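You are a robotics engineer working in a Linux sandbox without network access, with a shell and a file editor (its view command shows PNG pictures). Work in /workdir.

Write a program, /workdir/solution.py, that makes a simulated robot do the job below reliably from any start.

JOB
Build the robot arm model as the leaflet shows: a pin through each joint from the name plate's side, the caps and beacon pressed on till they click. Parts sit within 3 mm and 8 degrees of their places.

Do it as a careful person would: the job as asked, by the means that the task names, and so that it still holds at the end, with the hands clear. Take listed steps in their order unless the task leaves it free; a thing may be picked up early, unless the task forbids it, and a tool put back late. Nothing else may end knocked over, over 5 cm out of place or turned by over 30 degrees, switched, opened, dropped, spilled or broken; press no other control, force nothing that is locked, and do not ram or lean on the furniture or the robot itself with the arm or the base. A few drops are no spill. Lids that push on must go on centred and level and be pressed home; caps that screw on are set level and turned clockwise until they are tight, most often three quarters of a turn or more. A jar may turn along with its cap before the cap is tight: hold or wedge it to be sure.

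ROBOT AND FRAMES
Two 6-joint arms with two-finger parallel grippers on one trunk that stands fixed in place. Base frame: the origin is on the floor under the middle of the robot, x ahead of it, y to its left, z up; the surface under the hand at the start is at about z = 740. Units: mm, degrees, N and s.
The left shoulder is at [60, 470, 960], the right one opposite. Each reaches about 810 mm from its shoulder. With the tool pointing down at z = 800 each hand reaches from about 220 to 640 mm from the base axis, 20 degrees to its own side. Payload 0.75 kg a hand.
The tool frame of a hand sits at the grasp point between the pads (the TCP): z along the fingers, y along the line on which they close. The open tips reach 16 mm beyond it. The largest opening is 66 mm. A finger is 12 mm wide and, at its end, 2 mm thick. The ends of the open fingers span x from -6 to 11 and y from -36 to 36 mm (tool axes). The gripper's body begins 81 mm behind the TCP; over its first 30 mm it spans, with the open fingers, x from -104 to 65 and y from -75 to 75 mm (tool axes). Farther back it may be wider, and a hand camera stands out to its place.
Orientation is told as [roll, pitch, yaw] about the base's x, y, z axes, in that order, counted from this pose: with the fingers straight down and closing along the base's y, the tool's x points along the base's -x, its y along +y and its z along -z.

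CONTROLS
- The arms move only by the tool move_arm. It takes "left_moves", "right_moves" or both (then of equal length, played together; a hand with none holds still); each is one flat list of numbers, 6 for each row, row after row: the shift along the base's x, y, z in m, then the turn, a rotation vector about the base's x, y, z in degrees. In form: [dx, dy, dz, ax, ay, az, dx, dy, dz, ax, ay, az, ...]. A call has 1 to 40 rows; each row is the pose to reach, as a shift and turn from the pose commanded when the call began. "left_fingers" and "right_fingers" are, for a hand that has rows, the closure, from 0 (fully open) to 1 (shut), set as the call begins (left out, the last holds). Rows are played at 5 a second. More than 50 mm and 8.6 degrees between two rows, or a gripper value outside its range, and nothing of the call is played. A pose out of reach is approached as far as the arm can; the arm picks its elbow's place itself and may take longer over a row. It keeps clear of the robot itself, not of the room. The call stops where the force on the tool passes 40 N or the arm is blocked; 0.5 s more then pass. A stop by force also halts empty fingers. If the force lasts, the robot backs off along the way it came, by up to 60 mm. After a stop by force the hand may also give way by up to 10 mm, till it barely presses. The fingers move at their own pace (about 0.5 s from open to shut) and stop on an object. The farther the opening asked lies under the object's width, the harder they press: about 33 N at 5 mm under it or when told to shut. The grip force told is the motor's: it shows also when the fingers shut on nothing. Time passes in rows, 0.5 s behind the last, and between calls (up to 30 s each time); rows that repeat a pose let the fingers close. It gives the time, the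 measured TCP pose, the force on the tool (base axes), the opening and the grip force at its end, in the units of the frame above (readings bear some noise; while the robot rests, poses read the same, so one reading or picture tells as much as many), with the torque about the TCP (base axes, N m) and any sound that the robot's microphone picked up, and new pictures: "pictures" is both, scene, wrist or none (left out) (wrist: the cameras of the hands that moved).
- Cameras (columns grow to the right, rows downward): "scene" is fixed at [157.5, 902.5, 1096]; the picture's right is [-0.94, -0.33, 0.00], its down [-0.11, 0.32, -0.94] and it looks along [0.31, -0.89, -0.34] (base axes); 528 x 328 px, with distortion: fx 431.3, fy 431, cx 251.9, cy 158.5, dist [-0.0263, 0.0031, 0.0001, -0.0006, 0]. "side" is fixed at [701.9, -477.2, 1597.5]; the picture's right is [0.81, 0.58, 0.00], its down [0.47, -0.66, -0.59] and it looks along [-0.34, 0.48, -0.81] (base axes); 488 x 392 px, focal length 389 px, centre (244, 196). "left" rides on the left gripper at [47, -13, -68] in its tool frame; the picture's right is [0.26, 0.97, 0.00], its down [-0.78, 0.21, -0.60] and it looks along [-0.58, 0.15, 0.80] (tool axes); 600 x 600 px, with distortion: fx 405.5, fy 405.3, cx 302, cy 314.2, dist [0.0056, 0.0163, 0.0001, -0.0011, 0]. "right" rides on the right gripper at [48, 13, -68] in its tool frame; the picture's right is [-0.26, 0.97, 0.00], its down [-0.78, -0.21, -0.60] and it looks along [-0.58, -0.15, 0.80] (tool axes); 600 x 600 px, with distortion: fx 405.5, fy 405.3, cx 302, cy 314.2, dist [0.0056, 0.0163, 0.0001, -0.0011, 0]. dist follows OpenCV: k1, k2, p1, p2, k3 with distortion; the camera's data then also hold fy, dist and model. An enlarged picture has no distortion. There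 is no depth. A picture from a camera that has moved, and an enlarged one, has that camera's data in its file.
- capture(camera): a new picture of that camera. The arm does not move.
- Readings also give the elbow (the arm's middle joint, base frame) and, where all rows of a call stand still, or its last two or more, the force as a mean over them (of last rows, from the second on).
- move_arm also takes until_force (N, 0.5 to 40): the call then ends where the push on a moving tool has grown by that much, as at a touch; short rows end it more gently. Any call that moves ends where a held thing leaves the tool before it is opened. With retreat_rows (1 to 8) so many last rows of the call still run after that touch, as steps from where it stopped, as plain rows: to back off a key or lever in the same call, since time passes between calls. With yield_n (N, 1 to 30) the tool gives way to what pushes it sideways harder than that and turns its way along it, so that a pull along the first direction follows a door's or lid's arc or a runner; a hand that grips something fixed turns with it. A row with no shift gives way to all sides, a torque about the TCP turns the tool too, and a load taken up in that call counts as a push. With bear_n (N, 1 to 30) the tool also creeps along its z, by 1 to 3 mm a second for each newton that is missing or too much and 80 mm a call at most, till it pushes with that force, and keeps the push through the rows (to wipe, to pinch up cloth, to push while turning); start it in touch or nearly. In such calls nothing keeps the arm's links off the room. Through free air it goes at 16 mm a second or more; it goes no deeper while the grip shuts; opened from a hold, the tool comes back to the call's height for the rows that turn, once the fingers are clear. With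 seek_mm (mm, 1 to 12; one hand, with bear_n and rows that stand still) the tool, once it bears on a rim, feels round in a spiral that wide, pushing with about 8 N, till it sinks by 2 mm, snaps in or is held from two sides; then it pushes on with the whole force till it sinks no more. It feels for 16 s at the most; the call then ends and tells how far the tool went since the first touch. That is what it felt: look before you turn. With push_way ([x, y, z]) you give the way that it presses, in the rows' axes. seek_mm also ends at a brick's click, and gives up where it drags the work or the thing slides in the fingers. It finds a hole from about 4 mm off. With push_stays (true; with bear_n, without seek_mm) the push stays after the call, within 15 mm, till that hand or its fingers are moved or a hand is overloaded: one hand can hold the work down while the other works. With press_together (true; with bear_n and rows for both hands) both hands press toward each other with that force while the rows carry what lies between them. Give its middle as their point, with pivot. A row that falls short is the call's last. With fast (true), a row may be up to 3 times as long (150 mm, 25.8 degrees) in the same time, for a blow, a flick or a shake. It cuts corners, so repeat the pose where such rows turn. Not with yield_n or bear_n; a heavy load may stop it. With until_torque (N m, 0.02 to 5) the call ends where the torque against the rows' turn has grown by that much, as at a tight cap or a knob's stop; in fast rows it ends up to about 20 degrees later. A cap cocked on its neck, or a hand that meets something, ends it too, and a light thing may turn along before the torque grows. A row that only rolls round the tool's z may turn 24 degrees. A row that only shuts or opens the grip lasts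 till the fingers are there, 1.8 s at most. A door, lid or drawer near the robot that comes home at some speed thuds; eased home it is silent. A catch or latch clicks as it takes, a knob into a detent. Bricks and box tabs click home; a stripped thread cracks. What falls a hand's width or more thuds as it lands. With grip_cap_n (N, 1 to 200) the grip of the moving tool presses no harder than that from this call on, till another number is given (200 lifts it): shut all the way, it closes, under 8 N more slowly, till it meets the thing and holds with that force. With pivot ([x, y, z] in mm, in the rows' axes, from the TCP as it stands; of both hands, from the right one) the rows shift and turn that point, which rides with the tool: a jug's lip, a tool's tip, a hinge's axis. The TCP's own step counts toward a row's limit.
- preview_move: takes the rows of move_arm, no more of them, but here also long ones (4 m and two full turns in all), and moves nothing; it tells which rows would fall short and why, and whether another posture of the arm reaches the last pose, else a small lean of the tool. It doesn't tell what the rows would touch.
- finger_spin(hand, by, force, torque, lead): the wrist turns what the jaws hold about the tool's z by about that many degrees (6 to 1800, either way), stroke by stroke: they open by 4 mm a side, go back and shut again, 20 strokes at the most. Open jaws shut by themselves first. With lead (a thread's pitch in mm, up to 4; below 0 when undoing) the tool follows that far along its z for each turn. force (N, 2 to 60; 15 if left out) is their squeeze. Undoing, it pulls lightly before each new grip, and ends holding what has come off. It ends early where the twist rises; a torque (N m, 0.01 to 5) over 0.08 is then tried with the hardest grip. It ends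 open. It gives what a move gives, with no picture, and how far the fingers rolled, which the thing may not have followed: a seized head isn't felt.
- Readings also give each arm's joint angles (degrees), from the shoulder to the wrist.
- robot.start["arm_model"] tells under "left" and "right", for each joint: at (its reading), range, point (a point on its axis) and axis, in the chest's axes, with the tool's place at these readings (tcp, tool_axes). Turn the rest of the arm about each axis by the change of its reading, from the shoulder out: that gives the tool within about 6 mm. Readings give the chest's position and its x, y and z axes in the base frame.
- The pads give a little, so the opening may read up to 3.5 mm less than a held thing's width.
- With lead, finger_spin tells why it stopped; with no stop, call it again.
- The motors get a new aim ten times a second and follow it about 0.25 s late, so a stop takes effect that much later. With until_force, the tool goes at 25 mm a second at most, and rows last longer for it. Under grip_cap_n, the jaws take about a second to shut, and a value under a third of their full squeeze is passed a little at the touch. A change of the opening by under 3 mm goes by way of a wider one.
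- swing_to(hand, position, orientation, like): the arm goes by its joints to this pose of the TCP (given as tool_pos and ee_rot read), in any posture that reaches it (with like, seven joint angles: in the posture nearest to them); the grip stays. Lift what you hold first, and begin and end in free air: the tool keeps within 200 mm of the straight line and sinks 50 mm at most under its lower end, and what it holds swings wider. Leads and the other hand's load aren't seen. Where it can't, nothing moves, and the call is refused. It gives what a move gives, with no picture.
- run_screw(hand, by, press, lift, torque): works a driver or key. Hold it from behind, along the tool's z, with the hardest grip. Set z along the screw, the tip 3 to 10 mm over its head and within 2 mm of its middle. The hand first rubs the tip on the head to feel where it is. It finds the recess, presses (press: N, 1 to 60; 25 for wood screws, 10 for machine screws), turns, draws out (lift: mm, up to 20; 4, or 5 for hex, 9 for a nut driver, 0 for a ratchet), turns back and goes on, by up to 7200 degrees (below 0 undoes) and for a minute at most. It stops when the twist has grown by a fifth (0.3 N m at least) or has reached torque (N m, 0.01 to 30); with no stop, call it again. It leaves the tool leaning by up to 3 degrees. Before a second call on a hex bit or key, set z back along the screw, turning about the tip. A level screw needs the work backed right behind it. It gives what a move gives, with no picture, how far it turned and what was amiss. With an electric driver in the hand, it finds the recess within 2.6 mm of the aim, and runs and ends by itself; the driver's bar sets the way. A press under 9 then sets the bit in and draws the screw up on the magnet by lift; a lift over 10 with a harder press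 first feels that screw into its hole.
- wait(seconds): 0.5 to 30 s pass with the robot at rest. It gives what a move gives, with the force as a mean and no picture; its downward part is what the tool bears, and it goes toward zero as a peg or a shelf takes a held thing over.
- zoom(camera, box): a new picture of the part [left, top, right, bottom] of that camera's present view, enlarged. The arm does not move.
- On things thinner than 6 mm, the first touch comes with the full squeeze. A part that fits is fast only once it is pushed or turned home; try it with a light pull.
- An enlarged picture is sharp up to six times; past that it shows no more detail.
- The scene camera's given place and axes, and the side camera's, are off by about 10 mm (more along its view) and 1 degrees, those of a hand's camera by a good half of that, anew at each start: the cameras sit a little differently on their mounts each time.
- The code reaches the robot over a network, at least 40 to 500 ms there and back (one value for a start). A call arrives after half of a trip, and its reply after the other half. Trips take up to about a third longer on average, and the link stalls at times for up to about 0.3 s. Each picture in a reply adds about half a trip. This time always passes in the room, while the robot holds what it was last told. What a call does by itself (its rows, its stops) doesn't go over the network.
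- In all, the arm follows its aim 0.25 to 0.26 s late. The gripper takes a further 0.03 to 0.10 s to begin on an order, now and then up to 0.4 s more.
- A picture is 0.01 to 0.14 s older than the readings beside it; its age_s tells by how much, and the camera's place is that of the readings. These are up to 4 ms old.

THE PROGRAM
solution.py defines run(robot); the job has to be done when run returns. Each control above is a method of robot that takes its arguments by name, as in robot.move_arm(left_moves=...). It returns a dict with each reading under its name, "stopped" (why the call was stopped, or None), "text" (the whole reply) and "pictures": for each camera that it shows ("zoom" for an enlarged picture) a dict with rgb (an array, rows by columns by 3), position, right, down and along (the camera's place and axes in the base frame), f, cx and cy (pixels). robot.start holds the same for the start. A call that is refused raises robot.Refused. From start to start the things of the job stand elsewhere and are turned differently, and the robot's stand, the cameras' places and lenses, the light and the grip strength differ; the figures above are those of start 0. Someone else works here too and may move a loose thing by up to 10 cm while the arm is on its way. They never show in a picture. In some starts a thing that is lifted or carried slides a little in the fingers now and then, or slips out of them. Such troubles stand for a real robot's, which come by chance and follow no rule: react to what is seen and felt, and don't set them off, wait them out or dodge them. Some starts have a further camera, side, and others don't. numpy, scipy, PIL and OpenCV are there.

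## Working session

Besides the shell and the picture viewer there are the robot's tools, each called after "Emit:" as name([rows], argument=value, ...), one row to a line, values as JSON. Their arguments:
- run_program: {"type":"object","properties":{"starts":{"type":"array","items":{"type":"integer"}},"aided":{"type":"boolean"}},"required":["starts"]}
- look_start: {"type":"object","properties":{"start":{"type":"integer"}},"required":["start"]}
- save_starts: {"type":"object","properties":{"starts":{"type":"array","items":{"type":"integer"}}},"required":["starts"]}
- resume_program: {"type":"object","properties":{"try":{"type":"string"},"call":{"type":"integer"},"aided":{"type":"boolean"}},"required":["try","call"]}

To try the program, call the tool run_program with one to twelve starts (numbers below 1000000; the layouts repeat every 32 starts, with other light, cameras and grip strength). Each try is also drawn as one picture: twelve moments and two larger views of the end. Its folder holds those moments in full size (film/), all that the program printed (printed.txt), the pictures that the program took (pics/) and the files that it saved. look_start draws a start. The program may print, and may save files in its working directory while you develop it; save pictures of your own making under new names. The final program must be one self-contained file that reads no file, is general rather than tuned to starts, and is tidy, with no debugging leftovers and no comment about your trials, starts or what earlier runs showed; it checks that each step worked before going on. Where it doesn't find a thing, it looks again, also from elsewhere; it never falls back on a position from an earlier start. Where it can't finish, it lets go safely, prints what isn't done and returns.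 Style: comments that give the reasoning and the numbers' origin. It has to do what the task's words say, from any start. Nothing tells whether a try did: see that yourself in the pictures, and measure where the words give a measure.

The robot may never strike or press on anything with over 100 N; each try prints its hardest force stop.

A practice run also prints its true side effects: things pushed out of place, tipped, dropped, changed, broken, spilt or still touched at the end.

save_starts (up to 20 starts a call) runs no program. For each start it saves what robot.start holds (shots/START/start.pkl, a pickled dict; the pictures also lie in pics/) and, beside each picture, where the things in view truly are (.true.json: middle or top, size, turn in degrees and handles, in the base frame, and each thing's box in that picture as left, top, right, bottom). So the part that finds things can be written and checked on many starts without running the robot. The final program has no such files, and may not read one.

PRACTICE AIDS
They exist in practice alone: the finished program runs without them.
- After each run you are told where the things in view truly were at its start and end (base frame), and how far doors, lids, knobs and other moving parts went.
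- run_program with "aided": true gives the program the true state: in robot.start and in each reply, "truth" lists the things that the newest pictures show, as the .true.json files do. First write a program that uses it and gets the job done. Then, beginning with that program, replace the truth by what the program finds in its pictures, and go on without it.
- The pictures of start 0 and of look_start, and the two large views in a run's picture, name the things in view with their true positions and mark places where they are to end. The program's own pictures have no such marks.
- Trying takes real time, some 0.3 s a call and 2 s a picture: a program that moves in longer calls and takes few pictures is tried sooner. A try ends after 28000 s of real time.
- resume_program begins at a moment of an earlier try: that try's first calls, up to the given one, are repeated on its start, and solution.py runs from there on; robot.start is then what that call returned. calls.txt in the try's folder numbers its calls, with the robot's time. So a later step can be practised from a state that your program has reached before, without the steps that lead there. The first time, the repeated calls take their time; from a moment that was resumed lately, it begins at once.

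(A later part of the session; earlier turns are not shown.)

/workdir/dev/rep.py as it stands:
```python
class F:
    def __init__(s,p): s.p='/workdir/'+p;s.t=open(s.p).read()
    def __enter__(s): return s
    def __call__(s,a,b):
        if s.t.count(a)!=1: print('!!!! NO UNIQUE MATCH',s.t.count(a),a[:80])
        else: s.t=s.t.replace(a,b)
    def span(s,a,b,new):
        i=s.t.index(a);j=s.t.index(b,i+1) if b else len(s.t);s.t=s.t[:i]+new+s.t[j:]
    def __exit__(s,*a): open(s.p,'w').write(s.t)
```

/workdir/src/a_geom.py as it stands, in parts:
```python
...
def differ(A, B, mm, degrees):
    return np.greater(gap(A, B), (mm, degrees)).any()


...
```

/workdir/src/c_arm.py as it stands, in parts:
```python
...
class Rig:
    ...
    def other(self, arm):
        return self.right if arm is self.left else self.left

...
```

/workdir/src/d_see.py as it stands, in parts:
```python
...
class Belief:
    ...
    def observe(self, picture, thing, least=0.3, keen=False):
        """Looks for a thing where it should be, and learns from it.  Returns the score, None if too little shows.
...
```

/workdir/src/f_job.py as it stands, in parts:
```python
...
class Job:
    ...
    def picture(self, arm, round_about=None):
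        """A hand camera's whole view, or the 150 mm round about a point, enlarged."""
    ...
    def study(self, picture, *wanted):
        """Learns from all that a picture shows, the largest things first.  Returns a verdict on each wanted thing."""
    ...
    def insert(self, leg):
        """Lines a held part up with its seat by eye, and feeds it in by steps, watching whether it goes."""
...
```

View /workdir/pics/m.png

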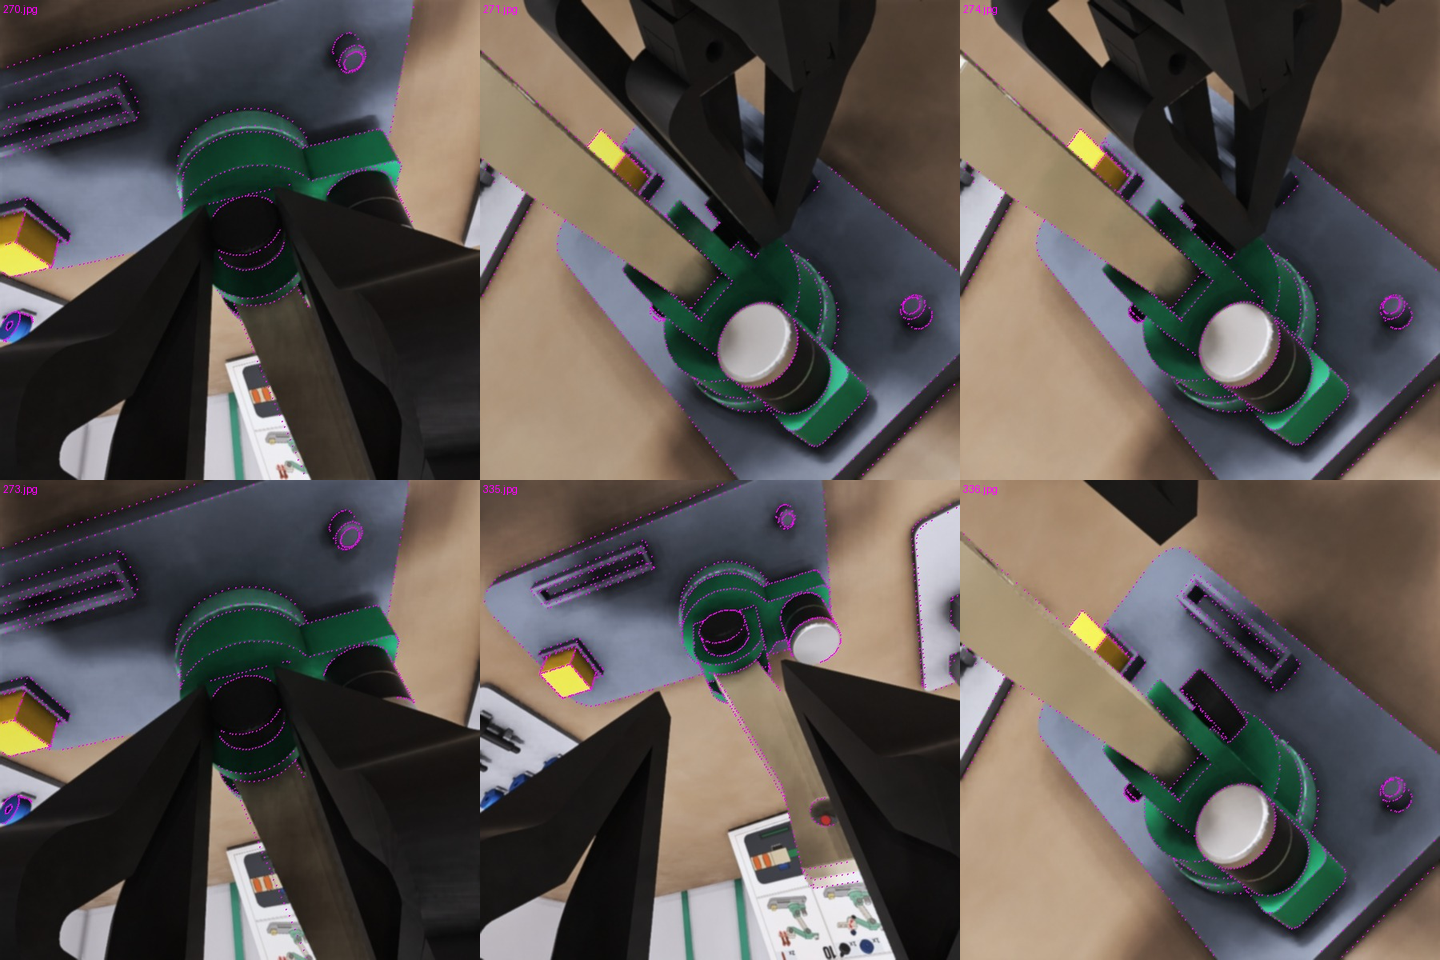

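```bash
cd /workdir && cat > /tmp/e5.py <<'EOF'
import sys; sys.path.insert(0,'/workdir/dev')
from rep import F
with F('src/f_job.py') as r:
    r('''        verdicts, helper = self.study(self.picture(arm), *wanted), self.rig.other(arm)
        if point is not None and helper not in self.parked:
            verdicts = np.maximum(verdicts, self.study(self.picture(helper, point), *wanted))
''','''        picture, helper = self.picture(arm), self.rig.other(arm)
        verdicts = self.study(picture, *wanted)
        if point is not None and helper not in self.parked:
            before = wanted[0].local
            verdicts = np.maximum(verdicts, self.study(self.picture(helper, point), *wanted))
            if differ(before, wanted[0].local, 2.5, 6):   # the second view alone does not tell how far along its line of sight
                self.belief.observe(picture, wanted[0], 0.12)
''')
    r("return aside < 4 and left","return aside < 6 and left")
EOF
python /tmp/e5.py; dev/go - 0 12 2200 >/dev/null; rm -rf runs/02*/ov runs/03[0-5]*/ov
```

```text
(no output)
```

Emit:
run_program(starts=[96,98,99,102,103,105,107,108,109,110,111,112])

```text
start 96: the program ran to its end; ended at 1405 s after 666 calls; force stops 0; side effects: none; picture: runs/043_start96/film.png
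truly, at the start (base frame, mm): model base middle [472.0, -49.0, 760.0], turned -89.0 degrees; pale green base ring middle [361.0, 131.0, 745.0], turned -95.0 degrees; green shoulder middle [666.0, 269.0, 769.0], turned -6.0 degrees; model motor middle [617.0, -207.0, 754.0], turned 30.0 degrees; cream upper arm middle [406.0, 433.0, 747.0], turned 121.0 degrees; green forearm middle [254.0, 65.0, 761.0], turned 72.0 degrees; steel counterweight middle [341.0, -299.0, 747.0], turned 76.0 degrees; cream gripper head middle [636.0, 95.0, 753.0], turned -38.0 degrees; orange finger middle [485.0, 138.0, 774.0], turned -90.0 degrees; orange finger middle [538.0, 138.0, 774.0], turned -90.0 degrees; black joint pin middle [450.0, -213.0, 757.0], turned -90.0 degrees; black joint pin middle [450.0, -261.0, 757.0], turned -90.0 degrees; black joint pin middle [450.0, -309.0, 757.0], turned -90.0 degrees; yellow cube middle [618.0, -49.0, 751.0], turned 34.0 degrees; green name plate middle [475.0, -363.0, 761.0], turned 0.0 degrees; blue pin cap middle [507.0, -213.0, 757.0], turned -90.0 degrees
truly, at the end (base frame, mm): model base middle [381.0, -21.0, 760.0], turned -102.0 degrees; pale green base ring middle [396.0, 11.0, 759.0], turned 28.0 degrees; green shoulder middle [398.0, 25.0, 793.0], turned -101.0 degrees; model motor middle [403.0, 51.0, 795.0], turned 123.0 degrees; cream upper arm middle [397.0, 20.0, 850.0], turned 79.0 degrees; green forearm middle [395.0, 4.0, 895.0], turned -101.0 degrees; steel counterweight middle [406.0, 63.0, 921.0], turned 51.0 degrees; cream gripper head middle [379.0, -80.0, 889.0], turned -101.0 degrees; orange finger middle [378.0, -87.0, 882.0], turned -101.0 degrees; orange finger middle [374.0, -109.0, 880.0], turned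 -100.0 degrees; black joint pin middle [382.0, -57.0, 887.0], turned -101.0 degrees; black joint pin middle [398.0, 29.0, 896.0], turned -101.0 degrees; black joint pin middle [394.0, 11.0, 803.0], turned -101.0 degrees; yellow cube middle [373.0, -96.0, 765.0], turned -12.0 degrees; green name plate middle [337.0, -40.0, 769.0], turned 78.0 degrees; blue pin cap middle [402.0, -61.0, 887.0], turned -101.0 degrees

start 98: the program ran to its end; ended at 1501 s after 731 calls; force stops 0; side effects: none; picture: runs/043_start98/film.png
truly, at the start (base frame, mm): model base middle [408.0, -3.0, 760.0], turned -5.0 degrees; pale green base ring middle [724.0, 297.0, 745.0], turned -91.0 degrees; green shoulder middle [635.0, 218.0, 769.0], turned -60.0 degrees; model motor middle [540.0, 107.0, 754.0], turned 116.0 degrees; cream upper arm middle [603.0, 26.0, 747.0], turned -145.0 degrees; green forearm middle [436.0, 274.0, 767.0], turned 167.0 degrees; steel counterweight middle [555.0, -82.0, 747.0], turned 132.0 degrees; cream gripper head middle [374.0, 218.0, 755.0], turned 22.0 degrees; orange finger middle [473.0, 189.0, 774.0], turned -72.0 degrees; orange finger middle [523.0, 206.0, 774.0], turned -72.0 degrees; black joint pin middle [547.0, -241.0, 757.0], turned -124.0 degrees; black joint pin middle [519.0, -281.0, 757.0], turned -124.0 degrees; black joint pin middle [492.0, -321.0, 757.0], turned -124.0 degrees; yellow cube middle [330.0, -306.0, 751.0], turned 51.0 degrees; green name plate middle [482.0, -379.0, 761.0], turned -34.0 degrees; blue pin cap middle [593.0, -273.0, 757.0], turned -124.0 degrees
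truly, at the end (base frame, mm): model base middle [370.0, -6.0, 760.0], turned -101.0 degrees; pale green base ring middle [384.0, 27.0, 759.0], turned -42.0 degrees; green shoulder middle [387.0, 41.0, 793.0], turned -100.0 degrees; model motor middle [391.0, 67.0, 795.0], turned 15.0 degrees; cream upper arm middle [386.0, 35.0, 850.0], turned 80.0 degrees; green forearm middle [383.0, 20.0, 895.0], turned -100.0 degrees; steel counterweight middle [393.0, 79.0, 921.0], turned 128.0 degrees; cream gripper head middle [369.0, -65.0, 889.0], turned -100.0 degrees; orange finger middle [368.0, -71.0, 882.0], turned -100.0 degrees; orange finger middle [364.0, -93.0, 880.0], turned -100.0 degrees; black joint pin middle [372.0, -42.0, 887.0], turned -100.0 degrees; black joint pin middle [386.0, 44.0, 896.0], turned -100.0 degrees; black joint pin middle [383.0, 27.0, 803.0], turned -100.0 degrees; yellow cube middle [364.0, -80.0, 765.0], turned 79.0 degrees; green name plate middle [327.0, -25.0, 769.0], turned 79.0 degrees; blue pin cap middle [392.0, -46.0, 887.0], turned -100.0 degrees

start 99: the program ran to its end; ended at 1557 s after 667 calls; force stops 0; side effects: none; picture: runs/043_start99/film.png
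truly, at the start (base frame, mm): model base middle [483.0, -8.0, 760.0], turned -179.0 degrees; pale green base ring middle [342.0, 154.0, 745.0], turned -86.0 degrees; green shoulder middle [550.0, -187.0, 769.0], turned -3.0 degrees; model motor middle [451.0, 100.0, 754.0], turned -126.0 degrees; cream upper arm middle [617.0, 70.0, 747.0], turned -101.0 degrees; green forearm middle [739.0, 285.0, 761.0], turned 156.0 degrees; steel counterweight middle [633.0, -100.0, 747.0], turned 2.0 degrees; cream gripper head middle [342.0, 266.0, 753.0], turned 172.0 degrees; orange finger middle [502.0, 161.0, 774.0], turned -88.0 degrees; orange finger middle [555.0, 162.0, 774.0], turned -88.0 degrees; black joint pin middle [322.0, -211.0, 757.0], turned -62.0 degrees; black joint pin middle [345.0, -253.0, 757.0], turned -62.0 degrees; black joint pin middle [367.0, -296.0, 757.0], turned -62.0 degrees; yellow cube middle [526.0, -388.0, 751.0], turned 99.0 degrees; green name plate middle [414.0, -332.0, 761.0], turned 28.0 degrees; blue pin cap middle [372.0, -184.0, 757.0], turned -62.0 degrees
truly, at the end (base frame, mm): model base middle [372.0, 7.0, 760.0], turned -103.0 degrees; pale green base ring middle [387.0, 39.0, 759.0], turned -64.0 degrees; green shoulder middle [390.0, 53.0, 793.0], turned -102.0 degrees; model motor middle [396.0, 79.0, 795.0], turned 123.0 degrees; cream upper arm middle [389.0, 47.0, 850.0], turned 78.0 degrees; green forearm middle [386.0, 32.0, 895.0], turned -102.0 degrees; steel counterweight middle [398.0, 91.0, 921.0], turned 48.0 degrees; cream gripper head middle [369.0, -52.0, 889.0], turned -102.0 degrees; orange finger middle [368.0, -59.0, 882.0], turned -102.0 degrees; orange finger middle [364.0, -80.0, 880.0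], turned -102.0 degrees; black joint pin middle [373.0, -29.0, 887.0], turned -102.0 degrees; black joint pin middle [390.0, 56.0, 896.0], turned -102.0 degrees; black joint pin middle [386.0, 39.0, 803.0], turned -102.0 degrees; yellow cube middle [364.0, -68.0, 765.0], turned 77.0 degrees; green name plate middle [329.0, -11.0, 769.0], turned 78.0 degrees; blue pin cap middle [393.0, -34.0, 887.0], turned -102.0 degrees

start 102: the program ran to its end; ended at 1632 s after 695 calls; force stops 0; side effects: none; picture: runs/043_start102/film.png
truly, at the start (base frame, mm): model base middle [373.0, -72.0, 760.0], turned 30.0 degrees; pale green base ring middle [687.0, 157.0, 745.0], turned 115.0 degrees; green shoulder middle [632.0, 50.0, 769.0], turned -131.0 degrees; model motor middle [569.0, -253.0, 754.0], turned 160.0 degrees; cream upper arm middle [393.0, 203.0, 753.0], turned 161.0 degrees; green forearm middle [452.0, 340.0, 765.0], turned 84.0 degrees; steel counterweight middle [743.0, -373.0, 747.0], turned -97.0 degrees; cream gripper head middle [606.0, 230.0, 753.0], turned -68.0 degrees; orange finger middle [444.0, 106.0, 774.0], turned -101.0 degrees; orange finger middle [496.0, 96.0, 774.0], turned -101.0 degrees; black joint pin middle [345.0, -325.0, 757.0], turned -57.0 degrees; black joint pin middle [371.0, -365.0, 757.0], turned -57.0 degrees; black joint pin middle [398.0, -406.0, 757.0], turned -57.0 degrees; yellow cube middle [559.0, -164.0, 751.0], turned 168.0 degrees; green name plate middle [448.0, -437.0, 761.0], turned 33.0 degrees; blue pin cap middle [392.0, -294.0, 757.0], turned -57.0 degrees
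truly, at the end (base frame, mm): model base middle [381.0, -34.0, 760.0], turned -100.0 degrees; pale green base ring middle [396.0, -1.0, 759.0], turned 151.0 degrees; green shoulder middle [398.0, 13.0, 793.0], turned -100.0 degrees; model motor middle [402.0, 39.0, 795.0], turned -36.0 degrees; cream upper arm middle [397.0, 8.0, 850.0], turned -100.0 degrees; green forearm middle [395.0, -8.0, 895.0], turned -100.0 degrees; steel counterweight middle [405.0, 51.0, 921.0], turned -49.0 degrees; cream gripper head middle [380.0, -93.0, 889.0], turned -100.0 degrees; orange finger middle [380.0, -99.0, 882.0], turned -100.0 degrees; orange finger middle [375.0, -121.0, 880.0], turned 82.0 degrees; black joint pin middle [383.0, -70.0, 887.0], turned -100.0 degrees; black joint pin middle [398.0, 17.0, 896.0], turned -100.0 degrees; black joint pin middle [394.0, -1.0, 803.0], turned -100.0 degrees; yellow cube middle [375.0, -108.0, 765.0], turned -101.0 degrees; green name plate middle [339.0, -54.0, 769.0], turned 79.0 degrees; blue pin cap middle [403.0, -73.0, 887.0], turned -100.0 degrees

start 103: the program ran to its end; ended at 1620 s after 765 calls; force stops 0; side effects: none; picture: runs/043_start103/film.png
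truly, at the start (base frame, mm): model base middle [505.0, -45.0, 760.0], turned -92.0 degrees; pale green base ring middle [643.0, 236.0, 745.0], turned -105.0 degrees; green shoulder middle [641.0, 101.0, 769.0], turned 139.0 degrees; model motor middle [414.0, -40.0, 754.0], turned 156.0 degrees; cream upper arm middle [496.0, 108.0, 751.0], turned -104.0 degrees; green forearm middle [652.0, 339.0, 761.0], turned 15.0 degrees; steel counterweight middle [647.0, -122.0, 747.0], turned 152.0 degrees; cream gripper head middle [327.0, 85.0, 753.0], turned -150.0 degrees; orange finger middle [478.0, 147.0, 774.0], turned -89.0 degrees; orange finger middle [531.0, 148.0, 774.0], turned -89.0 degrees; black joint pin middle [525.0, -215.0, 757.0], turned -83.0 degrees; black joint pin middle [531.0, -263.0, 757.0], turned -83.0 degrees; black joint pin middle [536.0, -311.0, 757.0], turned -83.0 degrees; yellow cube middle [270.0, -261.0, 751.0], turned -85.0 degrees; green name plate middle [567.0, -362.0, 761.0], turned 7.0 degrees; blue pin cap middle [582.0, -209.0, 757.0], turned -83.0 degrees
truly, at the end (base frame, mm): model base middle [387.0, -31.0, 760.0], turned -103.0 degrees; pale green base ring middle [403.0, 1.0, 759.0], turned 169.0 degrees; green shoulder middle [405.0, 15.0, 793.0], turned -102.0 degrees; model motor middle [411.0, 41.0, 795.0], turned -51.0 degrees; cream upper arm middle [404.0, 9.0, 850.0], turned -102.0 degrees; green forearm middle [401.0, -6.0, 895.0], turned -102.0 degrees; steel counterweight middle [414.0, 53.0, 921.0], turned -147.0 degrees; cream gripper head middle [384.0, -90.0, 889.0], turned -102.0 degrees; orange finger middle [383.0, -96.0, 882.0], turned -102.0 degrees; orange finger middle [378.0, -118.0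, 880.0], turned 78.0 degrees; black joint pin middle [388.0, -67.0, 887.0], turned -102.0 degrees; black joint pin middle [405.0, 18.0, 896.0], turned -102.0 degrees; black joint pin middle [401.0, 1.0, 803.0], turned -102.0 degrees; yellow cube middle [378.0, -106.0, 765.0], turned -13.0 degrees; green name plate middle [344.0, -50.0, 769.0], turned 77.0 degrees; blue pin cap middle [408.0, -72.0, 887.0], turned -102.0 degrees

start 105: the program ran to its end; ended at 2512 s after 1340 calls; force stops 0; side effects: none; picture: runs/043_start105/film.png
truly, at the start (base frame, mm): model base middle [550.0, -22.0, 760.0], turned 126.0 degrees; pale green base ring middle [625.0, 280.0, 745.0], turned -90.0 degrees; green shoulder middle [353.0, 42.0, 769.0], turned 70.0 degrees; model motor middle [384.0, -78.0, 754.0], turned 40.0 degrees; cream upper arm middle [368.0, 185.0, 750.0], turned 141.0 degrees; green forearm middle [728.0, 289.0, 761.0], turned -56.0 degrees; steel counterweight middle [412.0, -127.0, 747.0], turned 121.0 degrees; cream gripper head middle [565.0, 336.0, 755.0], turned -133.0 degrees; orange finger middle [485.0, 138.0, 774.0], turned -90.0 degrees; orange finger middle [538.0, 138.0, 774.0], turned -90.0 degrees; black joint pin middle [450.0, -213.0, 757.0], turned -90.0 degrees; black joint pin middle [450.0, -261.0, 757.0], turned -90.0 degrees; black joint pin middle [450.0, -309.0, 757.0], turned -90.0 degrees; yellow cube middle [318.0, -376.0, 751.0], turned 76.0 degrees; green name plate middle [475.0, -363.0, 761.0], turned 0.0 degrees; blue pin cap middle [507.0, -213.0, 757.0], turned -90.0 degrees
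truly, at the end (base frame, mm): model base middle [369.0, -2.0, 760.0], turned -107.0 degrees; pale green base ring middle [386.0, 28.0, 759.0], turned 133.0 degrees; green shoulder middle [390.0, 42.0, 793.0], turned -106.0 degrees; model motor middle [398.0, 68.0, 795.0], turned -24.0 degrees; cream upper arm middle [389.0, 37.0, 850.0], turned 74.0 degrees; green forearm middle [385.0, 22.0, 895.0], turned -106.0 degrees; steel counterweight middle [401.0, 80.0, 921.0], turned 45.0 degrees; cream gripper head middle [362.0, -61.0, 889.0], turned -106.0 degrees; orange finger middle [360.0, -67.0, 882.0], turned -106.0 degrees; orange finger middle [354.0, -88.0, 880.0], turned -106.0 degrees; black joint pin middle [367.0, -38.0, 887.0], turned -106.0 degrees; black joint pin middle [391.0, 46.0, 896.0], turned -106.0 degrees; black joint pin middle [386.0, 29.0, 803.0], turned -105.0 degrees; yellow cube middle [356.0, -75.0, 765.0], turned 73.0 degrees; green name plate middle [475.0, -363.0, 761.0], turned 0.0 degrees; blue pin cap middle [387.0, -44.0, 887.0], turned -106.0 degrees
                          ^^^^^^^^^^^^^^^^^^^^^^^^^^^^^^
RuntimeError: dev stop

start 107: the program ran to its end; ended at 1139 s after 518 calls; force stops 1, the hardest at 40 N; side effects: arm cap2 is still touched; picture: runs/043_start107/film.png
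truly, at the start (base frame, mm): model base middle [564.0, -16.0, 760.0], turned 141.0 degrees; pale green base ring middle [677.0, 308.0, 745.0], turned -93.0 degrees; green shoulder middle [615.0, 188.0, 769.0], turned -88.0 degrees; model motor middle [649.0, -246.0, 754.0], turned 28.0 degrees; cream upper arm middle [606.0, 413.0, 747.0], turned 90.0 degrees; green forearm middle [306.0, 170.0, 761.0], turned -106.0 degrees; steel counterweight middle [572.0, -316.0, 747.0], turned 177.0 degrees; cream gripper head middle [483.0, 221.0, 759.0], turned 61.0 degrees; orange finger middle [485.0, 138.0, 774.0], turned -90.0 degrees; orange finger middle [538.0, 138.0, 774.0], turned -90.0 degrees; black joint pin middle [363.0, -191.0, 757.0], turned -74.0 degrees; black joint pin middle [376.0, -237.0, 757.0], turned -74.0 degrees; black joint pin middle [389.0, -283.0, 757.0], turned -74.0 degrees; yellow cube middle [600.0, -213.0, 751.0], turned 127.0 degrees; green name plate middle [427.0, -329.0, 761.0], turned 16.0 degrees; blue pin cap middle [417.0, -176.0, 757.0], turned -74.0 degrees
truly, at the end (base frame, mm): model base middle [403.0, 286.0, 763.0], turned -45.0 degrees; pale green base ring middle [384.0, 317.0, 761.0], turned -27.0 degrees; green shoulder middle [373.0, 327.0, 794.0], turned -45.0 degrees; model motor middle [355.0, 347.0, 796.0], turned -59.0 degrees; cream upper arm middle [374.0, 327.0, 851.0], turned 135.0 degrees; green forearm middle [297.0, 173.0, 761.0], turned -96.0 degrees; steel counterweight middle [572.0, -316.0, 747.0], turned 177.0 degrees; cream gripper head middle [544.0, 272.0, 759.0], turned 57.0 degrees; orange finger middle [539.0, 190.0, 774.0], turned -95.0 degrees; orange finger middle [592.0, 186.0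, 774.0], turned -95.0 degrees; black joint pin middle [363.0, -191.0, 757.0], turned -74.0 degrees; black joint pin middle [376.0, -237.0, 757.0], turned -74.0 degrees; black joint pin middle [381.0, 315.0, 806.0], turned -42.0 degrees; yellow cube middle [461.0, 240.0, 771.0], turned 134.0 degrees; green name plate middle [427.0, -329.0, 761.0], turned 16.0 degrees; blue pin cap middle [417.0, -176.0, 757.0], turned -74.0 degrees
                          ^^^^^^^^^^^^^^^^^^^^^^^^^^^^^^
RuntimeError: dev stop

start 108: the program ran to its end; ended at 2262 s after 987 calls; force stops 0; side effects: none; picture: runs/043_start108/film.png
truly, at the start (base frame, mm): model base middle [492.0, -112.0, 760.0], turned -144.0 degrees; pale green base ring middle [536.0, 378.0, 745.0], turned 100.0 degrees; green shoulder middle [357.0, 180.0, 769.0], turned -51.0 degrees; model motor middle [335.0, -339.0, 754.0], turned 99.0 degrees; cream upper arm middle [327.0, 51.0, 747.0], turned -86.0 degrees; green forearm middle [428.0, 292.0, 753.0], turned 87.0 degrees; steel counterweight middle [703.0, -460.0, 747.0], turned -172.0 degrees; cream gripper head middle [665.0, 241.0, 753.0], turned -51.0 degrees; orange finger middle [499.0, 40.0, 774.0], turned -92.0 degrees; orange finger middle [552.0, 38.0, 774.0], turned -92.0 degrees; black joint pin middle [448.0, -292.0, 757.0], turned -90.0 degrees; black joint pin middle [448.0, -340.0, 757.0], turned -90.0 degrees; black joint pin middle [447.0, -388.0, 757.0], turned -90.0 degrees; yellow cube middle [587.0, -308.0, 751.0], turned 19.0 degrees; green name plate middle [471.0, -442.0, 761.0], turned 0.0 degrees; blue pin cap middle [504.0, -292.0, 757.0], turned -90.0 degrees
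truly, at the end (base frame, mm): model base middle [361.0, -9.0, 760.0], turned -99.0 degrees; pale green base ring middle [374.0, 23.0, 759.0], turned 65.0 degrees; green shoulder middle [376.0, 38.0, 793.0], turned -98.0 degrees; model motor middle [379.0, 64.0, 795.0], turned 69.0 degrees; cream upper arm middle [375.0, 33.0, 850.0], turned -98.0 degrees; green forearm middle [373.0, 17.0, 895.0], turned -98.0 degrees; steel counterweight middle [381.0, 77.0, 921.0], turned -111.0 degrees; cream gripper head middle [362.0, -68.0, 889.0], turned -98.0 degrees; orange finger middle [361.0, -74.0, 882.0], turned -98.0 degrees; orange finger middle [358.0, -97.0, 880.0], turned -98.0 degrees; black joint pin middle [364.0, -45.0, 887.0], turned -98.0 degrees; black joint pin middle [375.0, 42.0, 896.0], turned -98.0 degrees; black joint pin middle [372.0, 24.0, 803.0], turned -97.0 degrees; yellow cube middle [357.0, -84.0, 765.0], turned -99.0 degrees; green name plate middle [319.0, -30.0, 769.0], turned 81.0 degrees; blue pin cap middle [384.0, -48.0, 887.0], turned -98.0 degrees
                          ^^^^^^^^^^^^^^^^^^^^^^^^^^^^^^
RuntimeError: dev stop

start 109: the program ran to its end; ended at 1475 s after 697 calls; force stops 0; side effects: none; picture: runs/043_start109/film.png
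truly, at the start (base frame, mm): model base middle [422.0, -54.0, 760.0], turned 163.0 degrees; pale green base ring middle [601.0, 62.0, 745.0], turned -94.0 degrees; green shoulder middle [588.0, 155.0, 769.0], turned -108.0 degrees; model motor middle [563.0, -199.0, 754.0], turned -43.0 degrees; cream upper arm middle [377.0, 329.0, 753.0], turned 104.0 degrees; green forearm middle [464.0, 384.0, 763.0], turned -99.0 degrees; steel counterweight middle [373.0, -201.0, 747.0], turned 150.0 degrees; cream gripper head middle [626.0, 357.0, 753.0], turned 96.0 degrees; orange finger middle [444.0, 131.0, 774.0], turned -84.0 degrees; orange finger middle [497.0, 137.0, 774.0], turned -84.0 degrees; black joint pin middle [427.0, -305.0, 757.0], turned -100.0 degrees; black joint pin middle [419.0, -353.0, 757.0], turned -100.0 degrees; black joint pin middle [410.0, -400.0, 757.0], turned -100.0 degrees; yellow cube middle [568.0, -92.0, 751.0], turned -38.0 degrees; green name plate middle [424.0, -457.0, 761.0], turned -10.0 degrees; blue pin cap middle [483.0, -316.0, 757.0], turned -100.0 degrees
truly, at the end (base frame, mm): model base middle [362.0, -27.0, 760.0], turned -102.0 degrees; pale green base ring middle [377.0, 6.0, 759.0], turned -135.0 degrees; green shoulder middle [380.0, 20.0, 793.0], turned -101.0 degrees; model motor middle [385.0, 46.0, 795.0], turned -79.0 degrees; cream upper arm middle [379.0, 14.0, 850.0], turned -101.0 degrees; green forearm middle [376.0, -1.0, 895.0], turned -101.0 degrees; steel counterweight middle [388.0, 58.0, 921.0], turned 18.0 degrees; cream gripper head middle [359.0, -85.0, 889.0], turned -101.0 degrees; orange finger middle [358.0, -92.0, 882.0], turned -102.0 degrees; orange finger middle [353.0, -114.0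, 880.0], turned -101.0 degrees; black joint pin middle [363.0, -62.0, 887.0], turned -101.0 degrees; black joint pin middle [380.0, 23.0, 896.0], turned -101.0 degrees; black joint pin middle [376.0, 6.0, 803.0], turned -101.0 degrees; yellow cube middle [354.0, -100.0, 765.0], turned 78.0 degrees; green name plate middle [320.0, -45.0, 769.0], turned 78.0 degrees; blue pin cap middle [383.0, -67.0, 887.0], turned -102.0 degrees

start 110: the program ran to its end; ended at 1568 s after 720 calls; force stops 0; side effects: none; picture: runs/043_start110/film.png
truly, at the start (base frame, mm): model base middle [477.0, -50.0, 760.0], turned -76.0 degrees; pale green base ring middle [644.0, 260.0, 745.0], turned 156.0 degrees; green shoulder middle [608.0, 2.0, 769.0], turned -1.0 degrees; model motor middle [329.0, -95.0, 754.0], turned 96.0 degrees; cream upper arm middle [724.0, 348.0, 747.0], turned 78.0 degrees; green forearm middle [395.0, 243.0, 764.0], turned 159.0 degrees; steel counterweight middle [648.0, -222.0, 747.0], turned -167.0 degrees; cream gripper head middle [643.0, 184.0, 753.0], turned 95.0 degrees; orange finger middle [443.0, 117.0, 774.0], turned -93.0 degrees; orange finger middle [496.0, 114.0, 774.0], turned -93.0 degrees; black joint pin middle [467.0, -226.0, 757.0], turned -93.0 degrees; black joint pin middle [464.0, -274.0, 757.0], turned -93.0 degrees; black joint pin middle [461.0, -322.0, 757.0], turned -93.0 degrees; yellow cube middle [295.0, -258.0, 751.0], turned 164.0 degrees; green name plate middle [482.0, -377.0, 761.0], turned -3.0 degrees; blue pin cap middle [523.0, -229.0, 757.0], turned -93.0 degrees
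truly, at the end (base frame, mm): model base middle [374.0, -33.0, 760.0], turned -99.0 degrees; pale green base ring middle [388.0, 0.0, 759.0], turned 98.0 degrees; green shoulder middle [389.0, 14.0, 793.0], turned -98.0 degrees; model motor middle [393.0, 41.0, 795.0], turned 61.0 degrees; cream upper arm middle [389.0, 9.0, 850.0], turned -98.0 degrees; green forearm middle [387.0, -6.0, 895.0], turned -98.0 degrees; steel counterweight middle [395.0, 53.0, 921.0], turned -75.0 degrees; cream gripper head middle [376.0, -92.0, 889.0], turned -98.0 degrees; orange finger middle [375.0, -98.0, 882.0], turned -98.0 degrees; orange finger middle [372.0, -120.0, 880.0], turned 83.0 degrees; black joint pin middle [378.0, -69.0, 887.0], turned -98.0 degrees; black joint pin middle [389.0, 18.0, 896.0], turned -98.0 degrees; black joint pin middle [386.0, 1.0, 803.0], turned -98.0 degrees; yellow cube middle [372.0, -107.0, 765.0], turned 171.0 degrees; green name plate middle [333.0, -54.0, 769.0], turned 81.0 degrees; blue pin cap middle [398.0, -71.0, 887.0], turned -98.0 degrees

start 111: the program ran to its end; ended at 1950 s after 856 calls; force stops 0; side effects: arm motor on the floor; picture: runs/043_start111/film.png
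truly, at the start (base frame, mm): model base middle [391.0, -22.0, 760.0], turned 126.0 degrees; pale green base ring middle [582.0, 100.0, 745.0], turned -151.0 degrees; green shoulder middle [725.0, 321.0, 769.0], turned -162.0 degrees; model motor middle [590.0, -325.0, 754.0], turned 34.0 degrees; cream upper arm middle [302.0, 338.0, 747.0], turned -135.0 degrees; green forearm middle [635.0, 86.0, 753.0], turned 69.0 degrees; steel counterweight middle [362.0, -255.0, 747.0], turned 24.0 degrees; cream gripper head middle [372.0, 330.0, 764.0], turned 21.0 degrees; orange finger middle [405.0, 156.0, 774.0], turned -105.0 degrees; orange finger middle [456.0, 142.0, 774.0], turned -105.0 degrees; black joint pin middle [446.0, -213.0, 757.0], turned -92.0 degrees; black joint pin middle [444.0, -261.0, 757.0], turned -92.0 degrees; black joint pin middle [443.0, -309.0, 757.0], turned -92.0 degrees; yellow cube middle [566.0, -9.0, 751.0], turned -15.0 degrees; green name plate middle [466.0, -364.0, 761.0], turned -2.0 degrees; blue pin cap middle [502.0, -215.0, 757.0], turned -92.0 degrees
truly, at the end (base frame, mm): model base middle [371.0, -17.0, 760.0], turned -101.0 degrees; pale green base ring middle [386.0, 16.0, 759.0], turned 68.0 degrees; green shoulder middle [286.0, 79.0, 769.0], turned 172.0 degrees; model motor middle [404.0, -11.0, 12.0], turned 118.0 degrees; cream upper arm middle [283.0, 80.0, 826.0], turned 172.0 degrees; green forearm middle [480.0, -58.0, 753.0], turned -133.0 degrees; steel counterweight middle [362.0, -255.0, 747.0], turned 24.0 degrees; cream gripper head middle [273.0, 176.0, 753.0], turned 0.0 degrees; orange finger middle [405.0, 156.0, 774.0], turned -105.0 degrees; orange finger middle [456.0, 142.0, 774.0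], turned -105.0 degrees; black joint pin middle [446.0, -213.0, 757.0], turned -92.0 degrees; black joint pin middle [445.0, -261.0, 757.0], turned -92.0 degrees; black joint pin middle [273.0, 82.0, 779.0], turned 172.0 degrees; yellow cube middle [366.0, -91.0, 765.0], turned -11.0 degrees; green name plate middle [466.0, -364.0, 761.0], turned -2.0 degrees; blue pin cap middle [502.0, -215.0, 757.0], turned -92.0 degrees
                          ^^^^^^^^^^^^^^^^^^^^^^^^^^^^^^
RuntimeError: dev stop

start 112: the program ran to its end; ended at 1838 s after 705 calls; force stops 0; side effects: none; picture: runs/043_start112/film.png
truly, at the start (base frame, mm): model base middle [491.0, -31.0, 760.0], turned -77.0 degrees; pale green base ring middle [687.0, 295.0, 745.0], turned -166.0 degrees; green shoulder middle [627.0, 102.0, 769.0], turned 69.0 degrees; model motor middle [360.0, -32.0, 754.0], turned 41.0 degrees; cream upper arm middle [379.0, 399.0, 747.0], turned 91.0 degrees; green forearm middle [562.0, 303.0, 765.0], turned 123.0 degrees; steel counterweight middle [637.0, -43.0, 747.0], turned -175.0 degrees; cream gripper head middle [647.0, -43.0, 756.0], turned -106.0 degrees; orange finger middle [485.0, 138.0, 774.0], turned -90.0 degrees; orange finger middle [538.0, 138.0, 774.0], turned -90.0 degrees; black joint pin middle [414.0, -242.0, 757.0], turned -79.0 degrees; black joint pin middle [424.0, -289.0, 757.0], turned -79.0 degrees; black joint pin middle [433.0, -336.0, 757.0], turned -79.0 degrees; yellow cube middle [625.0, -207.0, 751.0], turned -27.0 degrees; green name plate middle [468.0, -384.0, 761.0], turned 11.0 degrees; blue pin cap middle [470.0, -231.0, 757.0], turned -79.0 degrees
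truly, at the end (base frame, mm): model base middle [370.0, -22.0, 760.0], turned -100.0 degrees; pale green base ring middle [384.0, 11.0, 759.0], turned 121.0 degrees; green shoulder middle [386.0, 25.0, 793.0], turned -100.0 degrees; model motor middle [391.0, 51.0, 795.0], turned 48.0 degrees; cream upper arm middle [386.0, 21.0, 850.0], turned 80.0 degrees; green forearm middle [383.0, 7.0, 895.0], turned -100.0 degrees; steel counterweight middle [637.0, -43.0, 747.0], turned -175.0 degrees; cream gripper head middle [647.0, -43.0, 756.0], turned -106.0 degrees; orange finger middle [485.0, 138.0, 774.0], turned -90.0 degrees; orange finger middle [538.0, 138.0, 774.0], turned -90.0 degrees; black joint pin middle [415.0, -242.0, 757.0], turned -79.0 degrees; black joint pin middle [387.0, 31.0, 895.0], turned -100.0 degrees; black joint pin middle [383.0, 11.0, 803.0], turned -100.0 degrees; yellow cube middle [364.0, -96.0, 765.0], turned 170.0 degrees; green name plate middle [468.0, -384.0, 761.0], turned 11.0 degrees; blue pin cap middle [470.0, -231.0, 757.0], turned -79.0 degrees
                          ^^^^^^^^^^^^^^^^^^^^^^^^^^^^^^
RuntimeError: dev stop
```

```bash
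cd /workdir; dev/sm 043 | cut -c1-700
```

```text
== 043_start96 654 1369s CHECKPOINT base cpu 190 1

== 043_start98 719 1463s CHECKPOINT base cpu 200 1
40 aside beacon right 0.0;419 counterweight is not where it was;426 counterweight is not where it was;442 right arm cannot go straight there;442 right arm cannot go straight there;678 STUCK;
== 043_start99 655 1520s CHECKPOINT base cpu 209 1

== 043_start102 683 1593s CHECKPOINT base cpu 215 1
635 STUCK;644 STUCK;
== 043_start103 753 1585s CHECKPOINT base cpu 220 1
40 aside motor right 0.0;457 STUCK;568 STUCK;649 outer finger is not where it was;
== 043_start105 1340 2512s CHECKPOINT cube shaken cpu 344 1
40 aside shoulder left 0.0;57 aside motor right 0.0;167 shoulder is not where it was;349 left arm was stopped: stopped in row 10 (left hand): the held thin;468 counterweight is not where it was;718 beacon does not sit right;734 UNSEAT cube [np.float64(0.0243899235552495), np.float64(0.07876825;734 UNSEAT shoulder [np.float64(0.06306657988917393), np.float64(0.029;734 UNSEAT beacon [np.float64(0.1586827406018516), np.float64(0.060951;776 base is not to be found;946 upper arm is not to be found;988 shoulder pin is not to be found;1076 forearm is not to be found;1172 gripper head is not to be found;
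== 043_start107 518 1138s CHECKPOINT shoulder cap shaken cpu 183 1
108 left arm was stopped: stopped in row 6 (left hand): the held thing;117 left arm was stopped: stopped in row 5 (left hand): the arm was bl;124 left arm was stopped: stopped in row 5 (left hand): the arm was bl;128 left arm was stopped: stopped in row 5 (left hand): the arm was bl;135 left arm was stopped: stopped in row 5 (left hand): the arm was bl;145 left arm was stopped: stopped in row 2 (left hand): the force on t;234 shoulder is not where it was;291 motor is not where it was;430 no hand gets behind the shoulder pin;448 no hand gets behind the shoulder pin;466 no hand gets behind the shoulder pin;500 no hand gets behind the shoulder pin;518 no hand gets behind the shoulder pin;    if
== 043_start108 987 2261s CHECKPOINT ring shaken cpu 2781 1
40 aside upper arm left 0.0;430 STUCK;691 UNSEAT ring [np.float64(0.7678375476863452), np.float64(0.57696202;735 ring is not to be found;735 no hand gets at the ring;777 ring is not to be found;777 no hand gets at the ring;819 ring is not to be found;819 no hand gets at the ring;861 ring is not to be found;861 no hand gets at the ring;903 ring is not to be found;903 no hand gets at the ring;945 ring is not to be found;
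== 043_start109 686 1440s CHECKPOINT base cpu 190 1
44 base is not where it was;638 STUCK;647 STUCK;
== 043_start110 708 1531s CHECKPOINT base cpu 211 1
40 aside motor right 0.0;134 aside shoulder right 12;
== 043_start111 856 1949s CHECKPOINT shoulder shaken cpu 298 1
180 aside gripper head left 0.0;313 aside forearm left 12;364 STUCK;387 forearm does not sit right;403 UNSEAT shoulder [np.float64(0.1491842169288362), np.float64(0.3183;466 shoulder cap is not to be found;476 aside shoulder cap left 0.0;479 shoulder cap is not where it was;545 upper arm is not to be found;550 aside shoulder cap left 0.0;552 shoulder cap is not where it was;610 shoulder cap is not to be found;622 shoulder is not to be seen;623 there is no place to lay down the shoulder;
== 043_start112 705 1837s CHECKPOINT counterweight shaken cpu 315 1
40 aside motor left 0.0;141 left arm was stopped: stopped in row 21 (left hand): the held thin;485 counterweight is not to be found;523 no hand gets at the counterweight;565 counterweight is not to be found;565 no hand gets at the counterweight;569 no hand gets at the counterweight;588 aside gripper head right 12;591 gripper head is not where it was;640 no hand gets at the counterweight;647 counterweight is not where it was;652 no hand gets at the counterweight;658 counterweight is not where it was;700 no hand gets at the counterweight;
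```

```bash
cd /workdir && awk '$1>=690 && $1<=734' runs/043_start105/log.txt | cut -c1-190 | grep -v "sits [rmufgewio]"; dev/mo 043_start105 4 380 704 705 717 718 721 723 725 734
```

```text
691 1391s    look r *bea:74
693 1394s    look r *bea:75
695 1397s grip beacon [ 0.2 -1.4  0.3  0.1  0.2 -0.1] 18.7
699 1416s    look r *bas:47 mot:57 *bea:62
700 1416s    look l *bas:42 sho:77 mot:73 *bea:65
700 1416s stray beacon 10 [-0.6 -0.3 -0.7 -3.5 -9.   0.5]
700 1416s at [ 4.4 -2.4 19.8] [ 3.9  5.  -0. ] [0.4 1.2 2.2]
702 1419s    look r *bas:54 mot:63 *bea:45
703 1419s    look l *bas:53 sho:77 mot:75 *bea:59
703 1419s at [-1.   0.2 15.7] [-2.1 -3.   0. ] [ -3.3 -12.3   2.1]
705 1427s    look r *bas:52 mot:56 *bea:56
706 1427s    look l *bas:52 sho:79 mot:74 *bea:75
706 1427s stray beacon 44 [-3.9  0.1 -2.5 -1.2  1.7 -0.8]
706 1427s at [ 0.3 -0.2  1.3] [-1.7 -1.   0. ] [0.8 3.7 2.5]
707 1430s press 8 [ -4.5 -11.    7.9] 0
708 1432s press 6 [ -5.5 -14.4  11.6] 0
709 1433s press 5 [-3.5 -6.9 14. ] 0
710 1435s press 5 [ -5.  -14.4  16.4] 0
711 1437s press 5 [-6.1 -8.  19.2] 0
712 1439s press 5 [ -5.7 -10.7  21.3] 0
713 1443s eased [-0.1  2.2 -6.9]
717 1449s    look r fintra:62 bas:47 for:28 sho:18 rin:16 elbpin:65 mot:14 *bea:74 cou:35
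718 1449s    look l bas:61 sho:78 mot:70 *bea:46
718 1449s stray base 38 [-3.8 -0.1 -0.1  0.   0.  -0. ]
718 1449s sits beacon [-2.6  1.  -0.4 -0.6 -0.8  0. ]
718 1449s TROUBLE the beacon does not sit right
718 1449s CHECKPOINT beacon shaken cpu 190
718 1449s locate base
721 1460s    look l fintra:81 for:59 sho:68 mot:61 bea:58 shocap:79 elbcap:84 cou:70
724 1467s    look r grihea:77 innfin:47 outfin:75 shopin:70 wripin:77 cub:86 elbcap:95
724 1467s found base [368.  -7. 760.] [0. 0. 1.]
726 1470s    look r *bas:54 for:8 sho:6 grihea:9 mot:22 bea:16 shocap:42 elbcap:29 wricap:1 cou:24
729 1480s    look l fintra:78 *bas:30 grihea:9 innfin:13 outfin:7 cub:8 wricap:44
732 1489s    look r pintra:64 *bas:31 for:5 sho:2 shopin:6 elbpin:23 mot:16 bea:14 cou:14
734 1496s    look r *bas:14 for:7 upparm:6 sho:5 grihea:23 innfin:8 mot:9 cub:14 shocap:14 elbcap:10 wricap:11 cou:24
734 1496s UNSEAT cube [np.float64(0.0243899235552495), np.float64(0.07876825329579831), np.float64(0.06333018607009458), np.float64(0.13494681364780448)]
734 1496s UNSEAT shoulder [np.float64(0.06306657988917393), np.float64(0.02963244656047547), np.float64(0.05011475148943784)]
734 1496s UNSEAT beacon [np.float64(0.1586827406018516), np.float64(0.06095128191540542), np.float64(0.15763193598161196)]
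734 1496s CHECKPOINT cube cpu 201
734 1496s locate base
```

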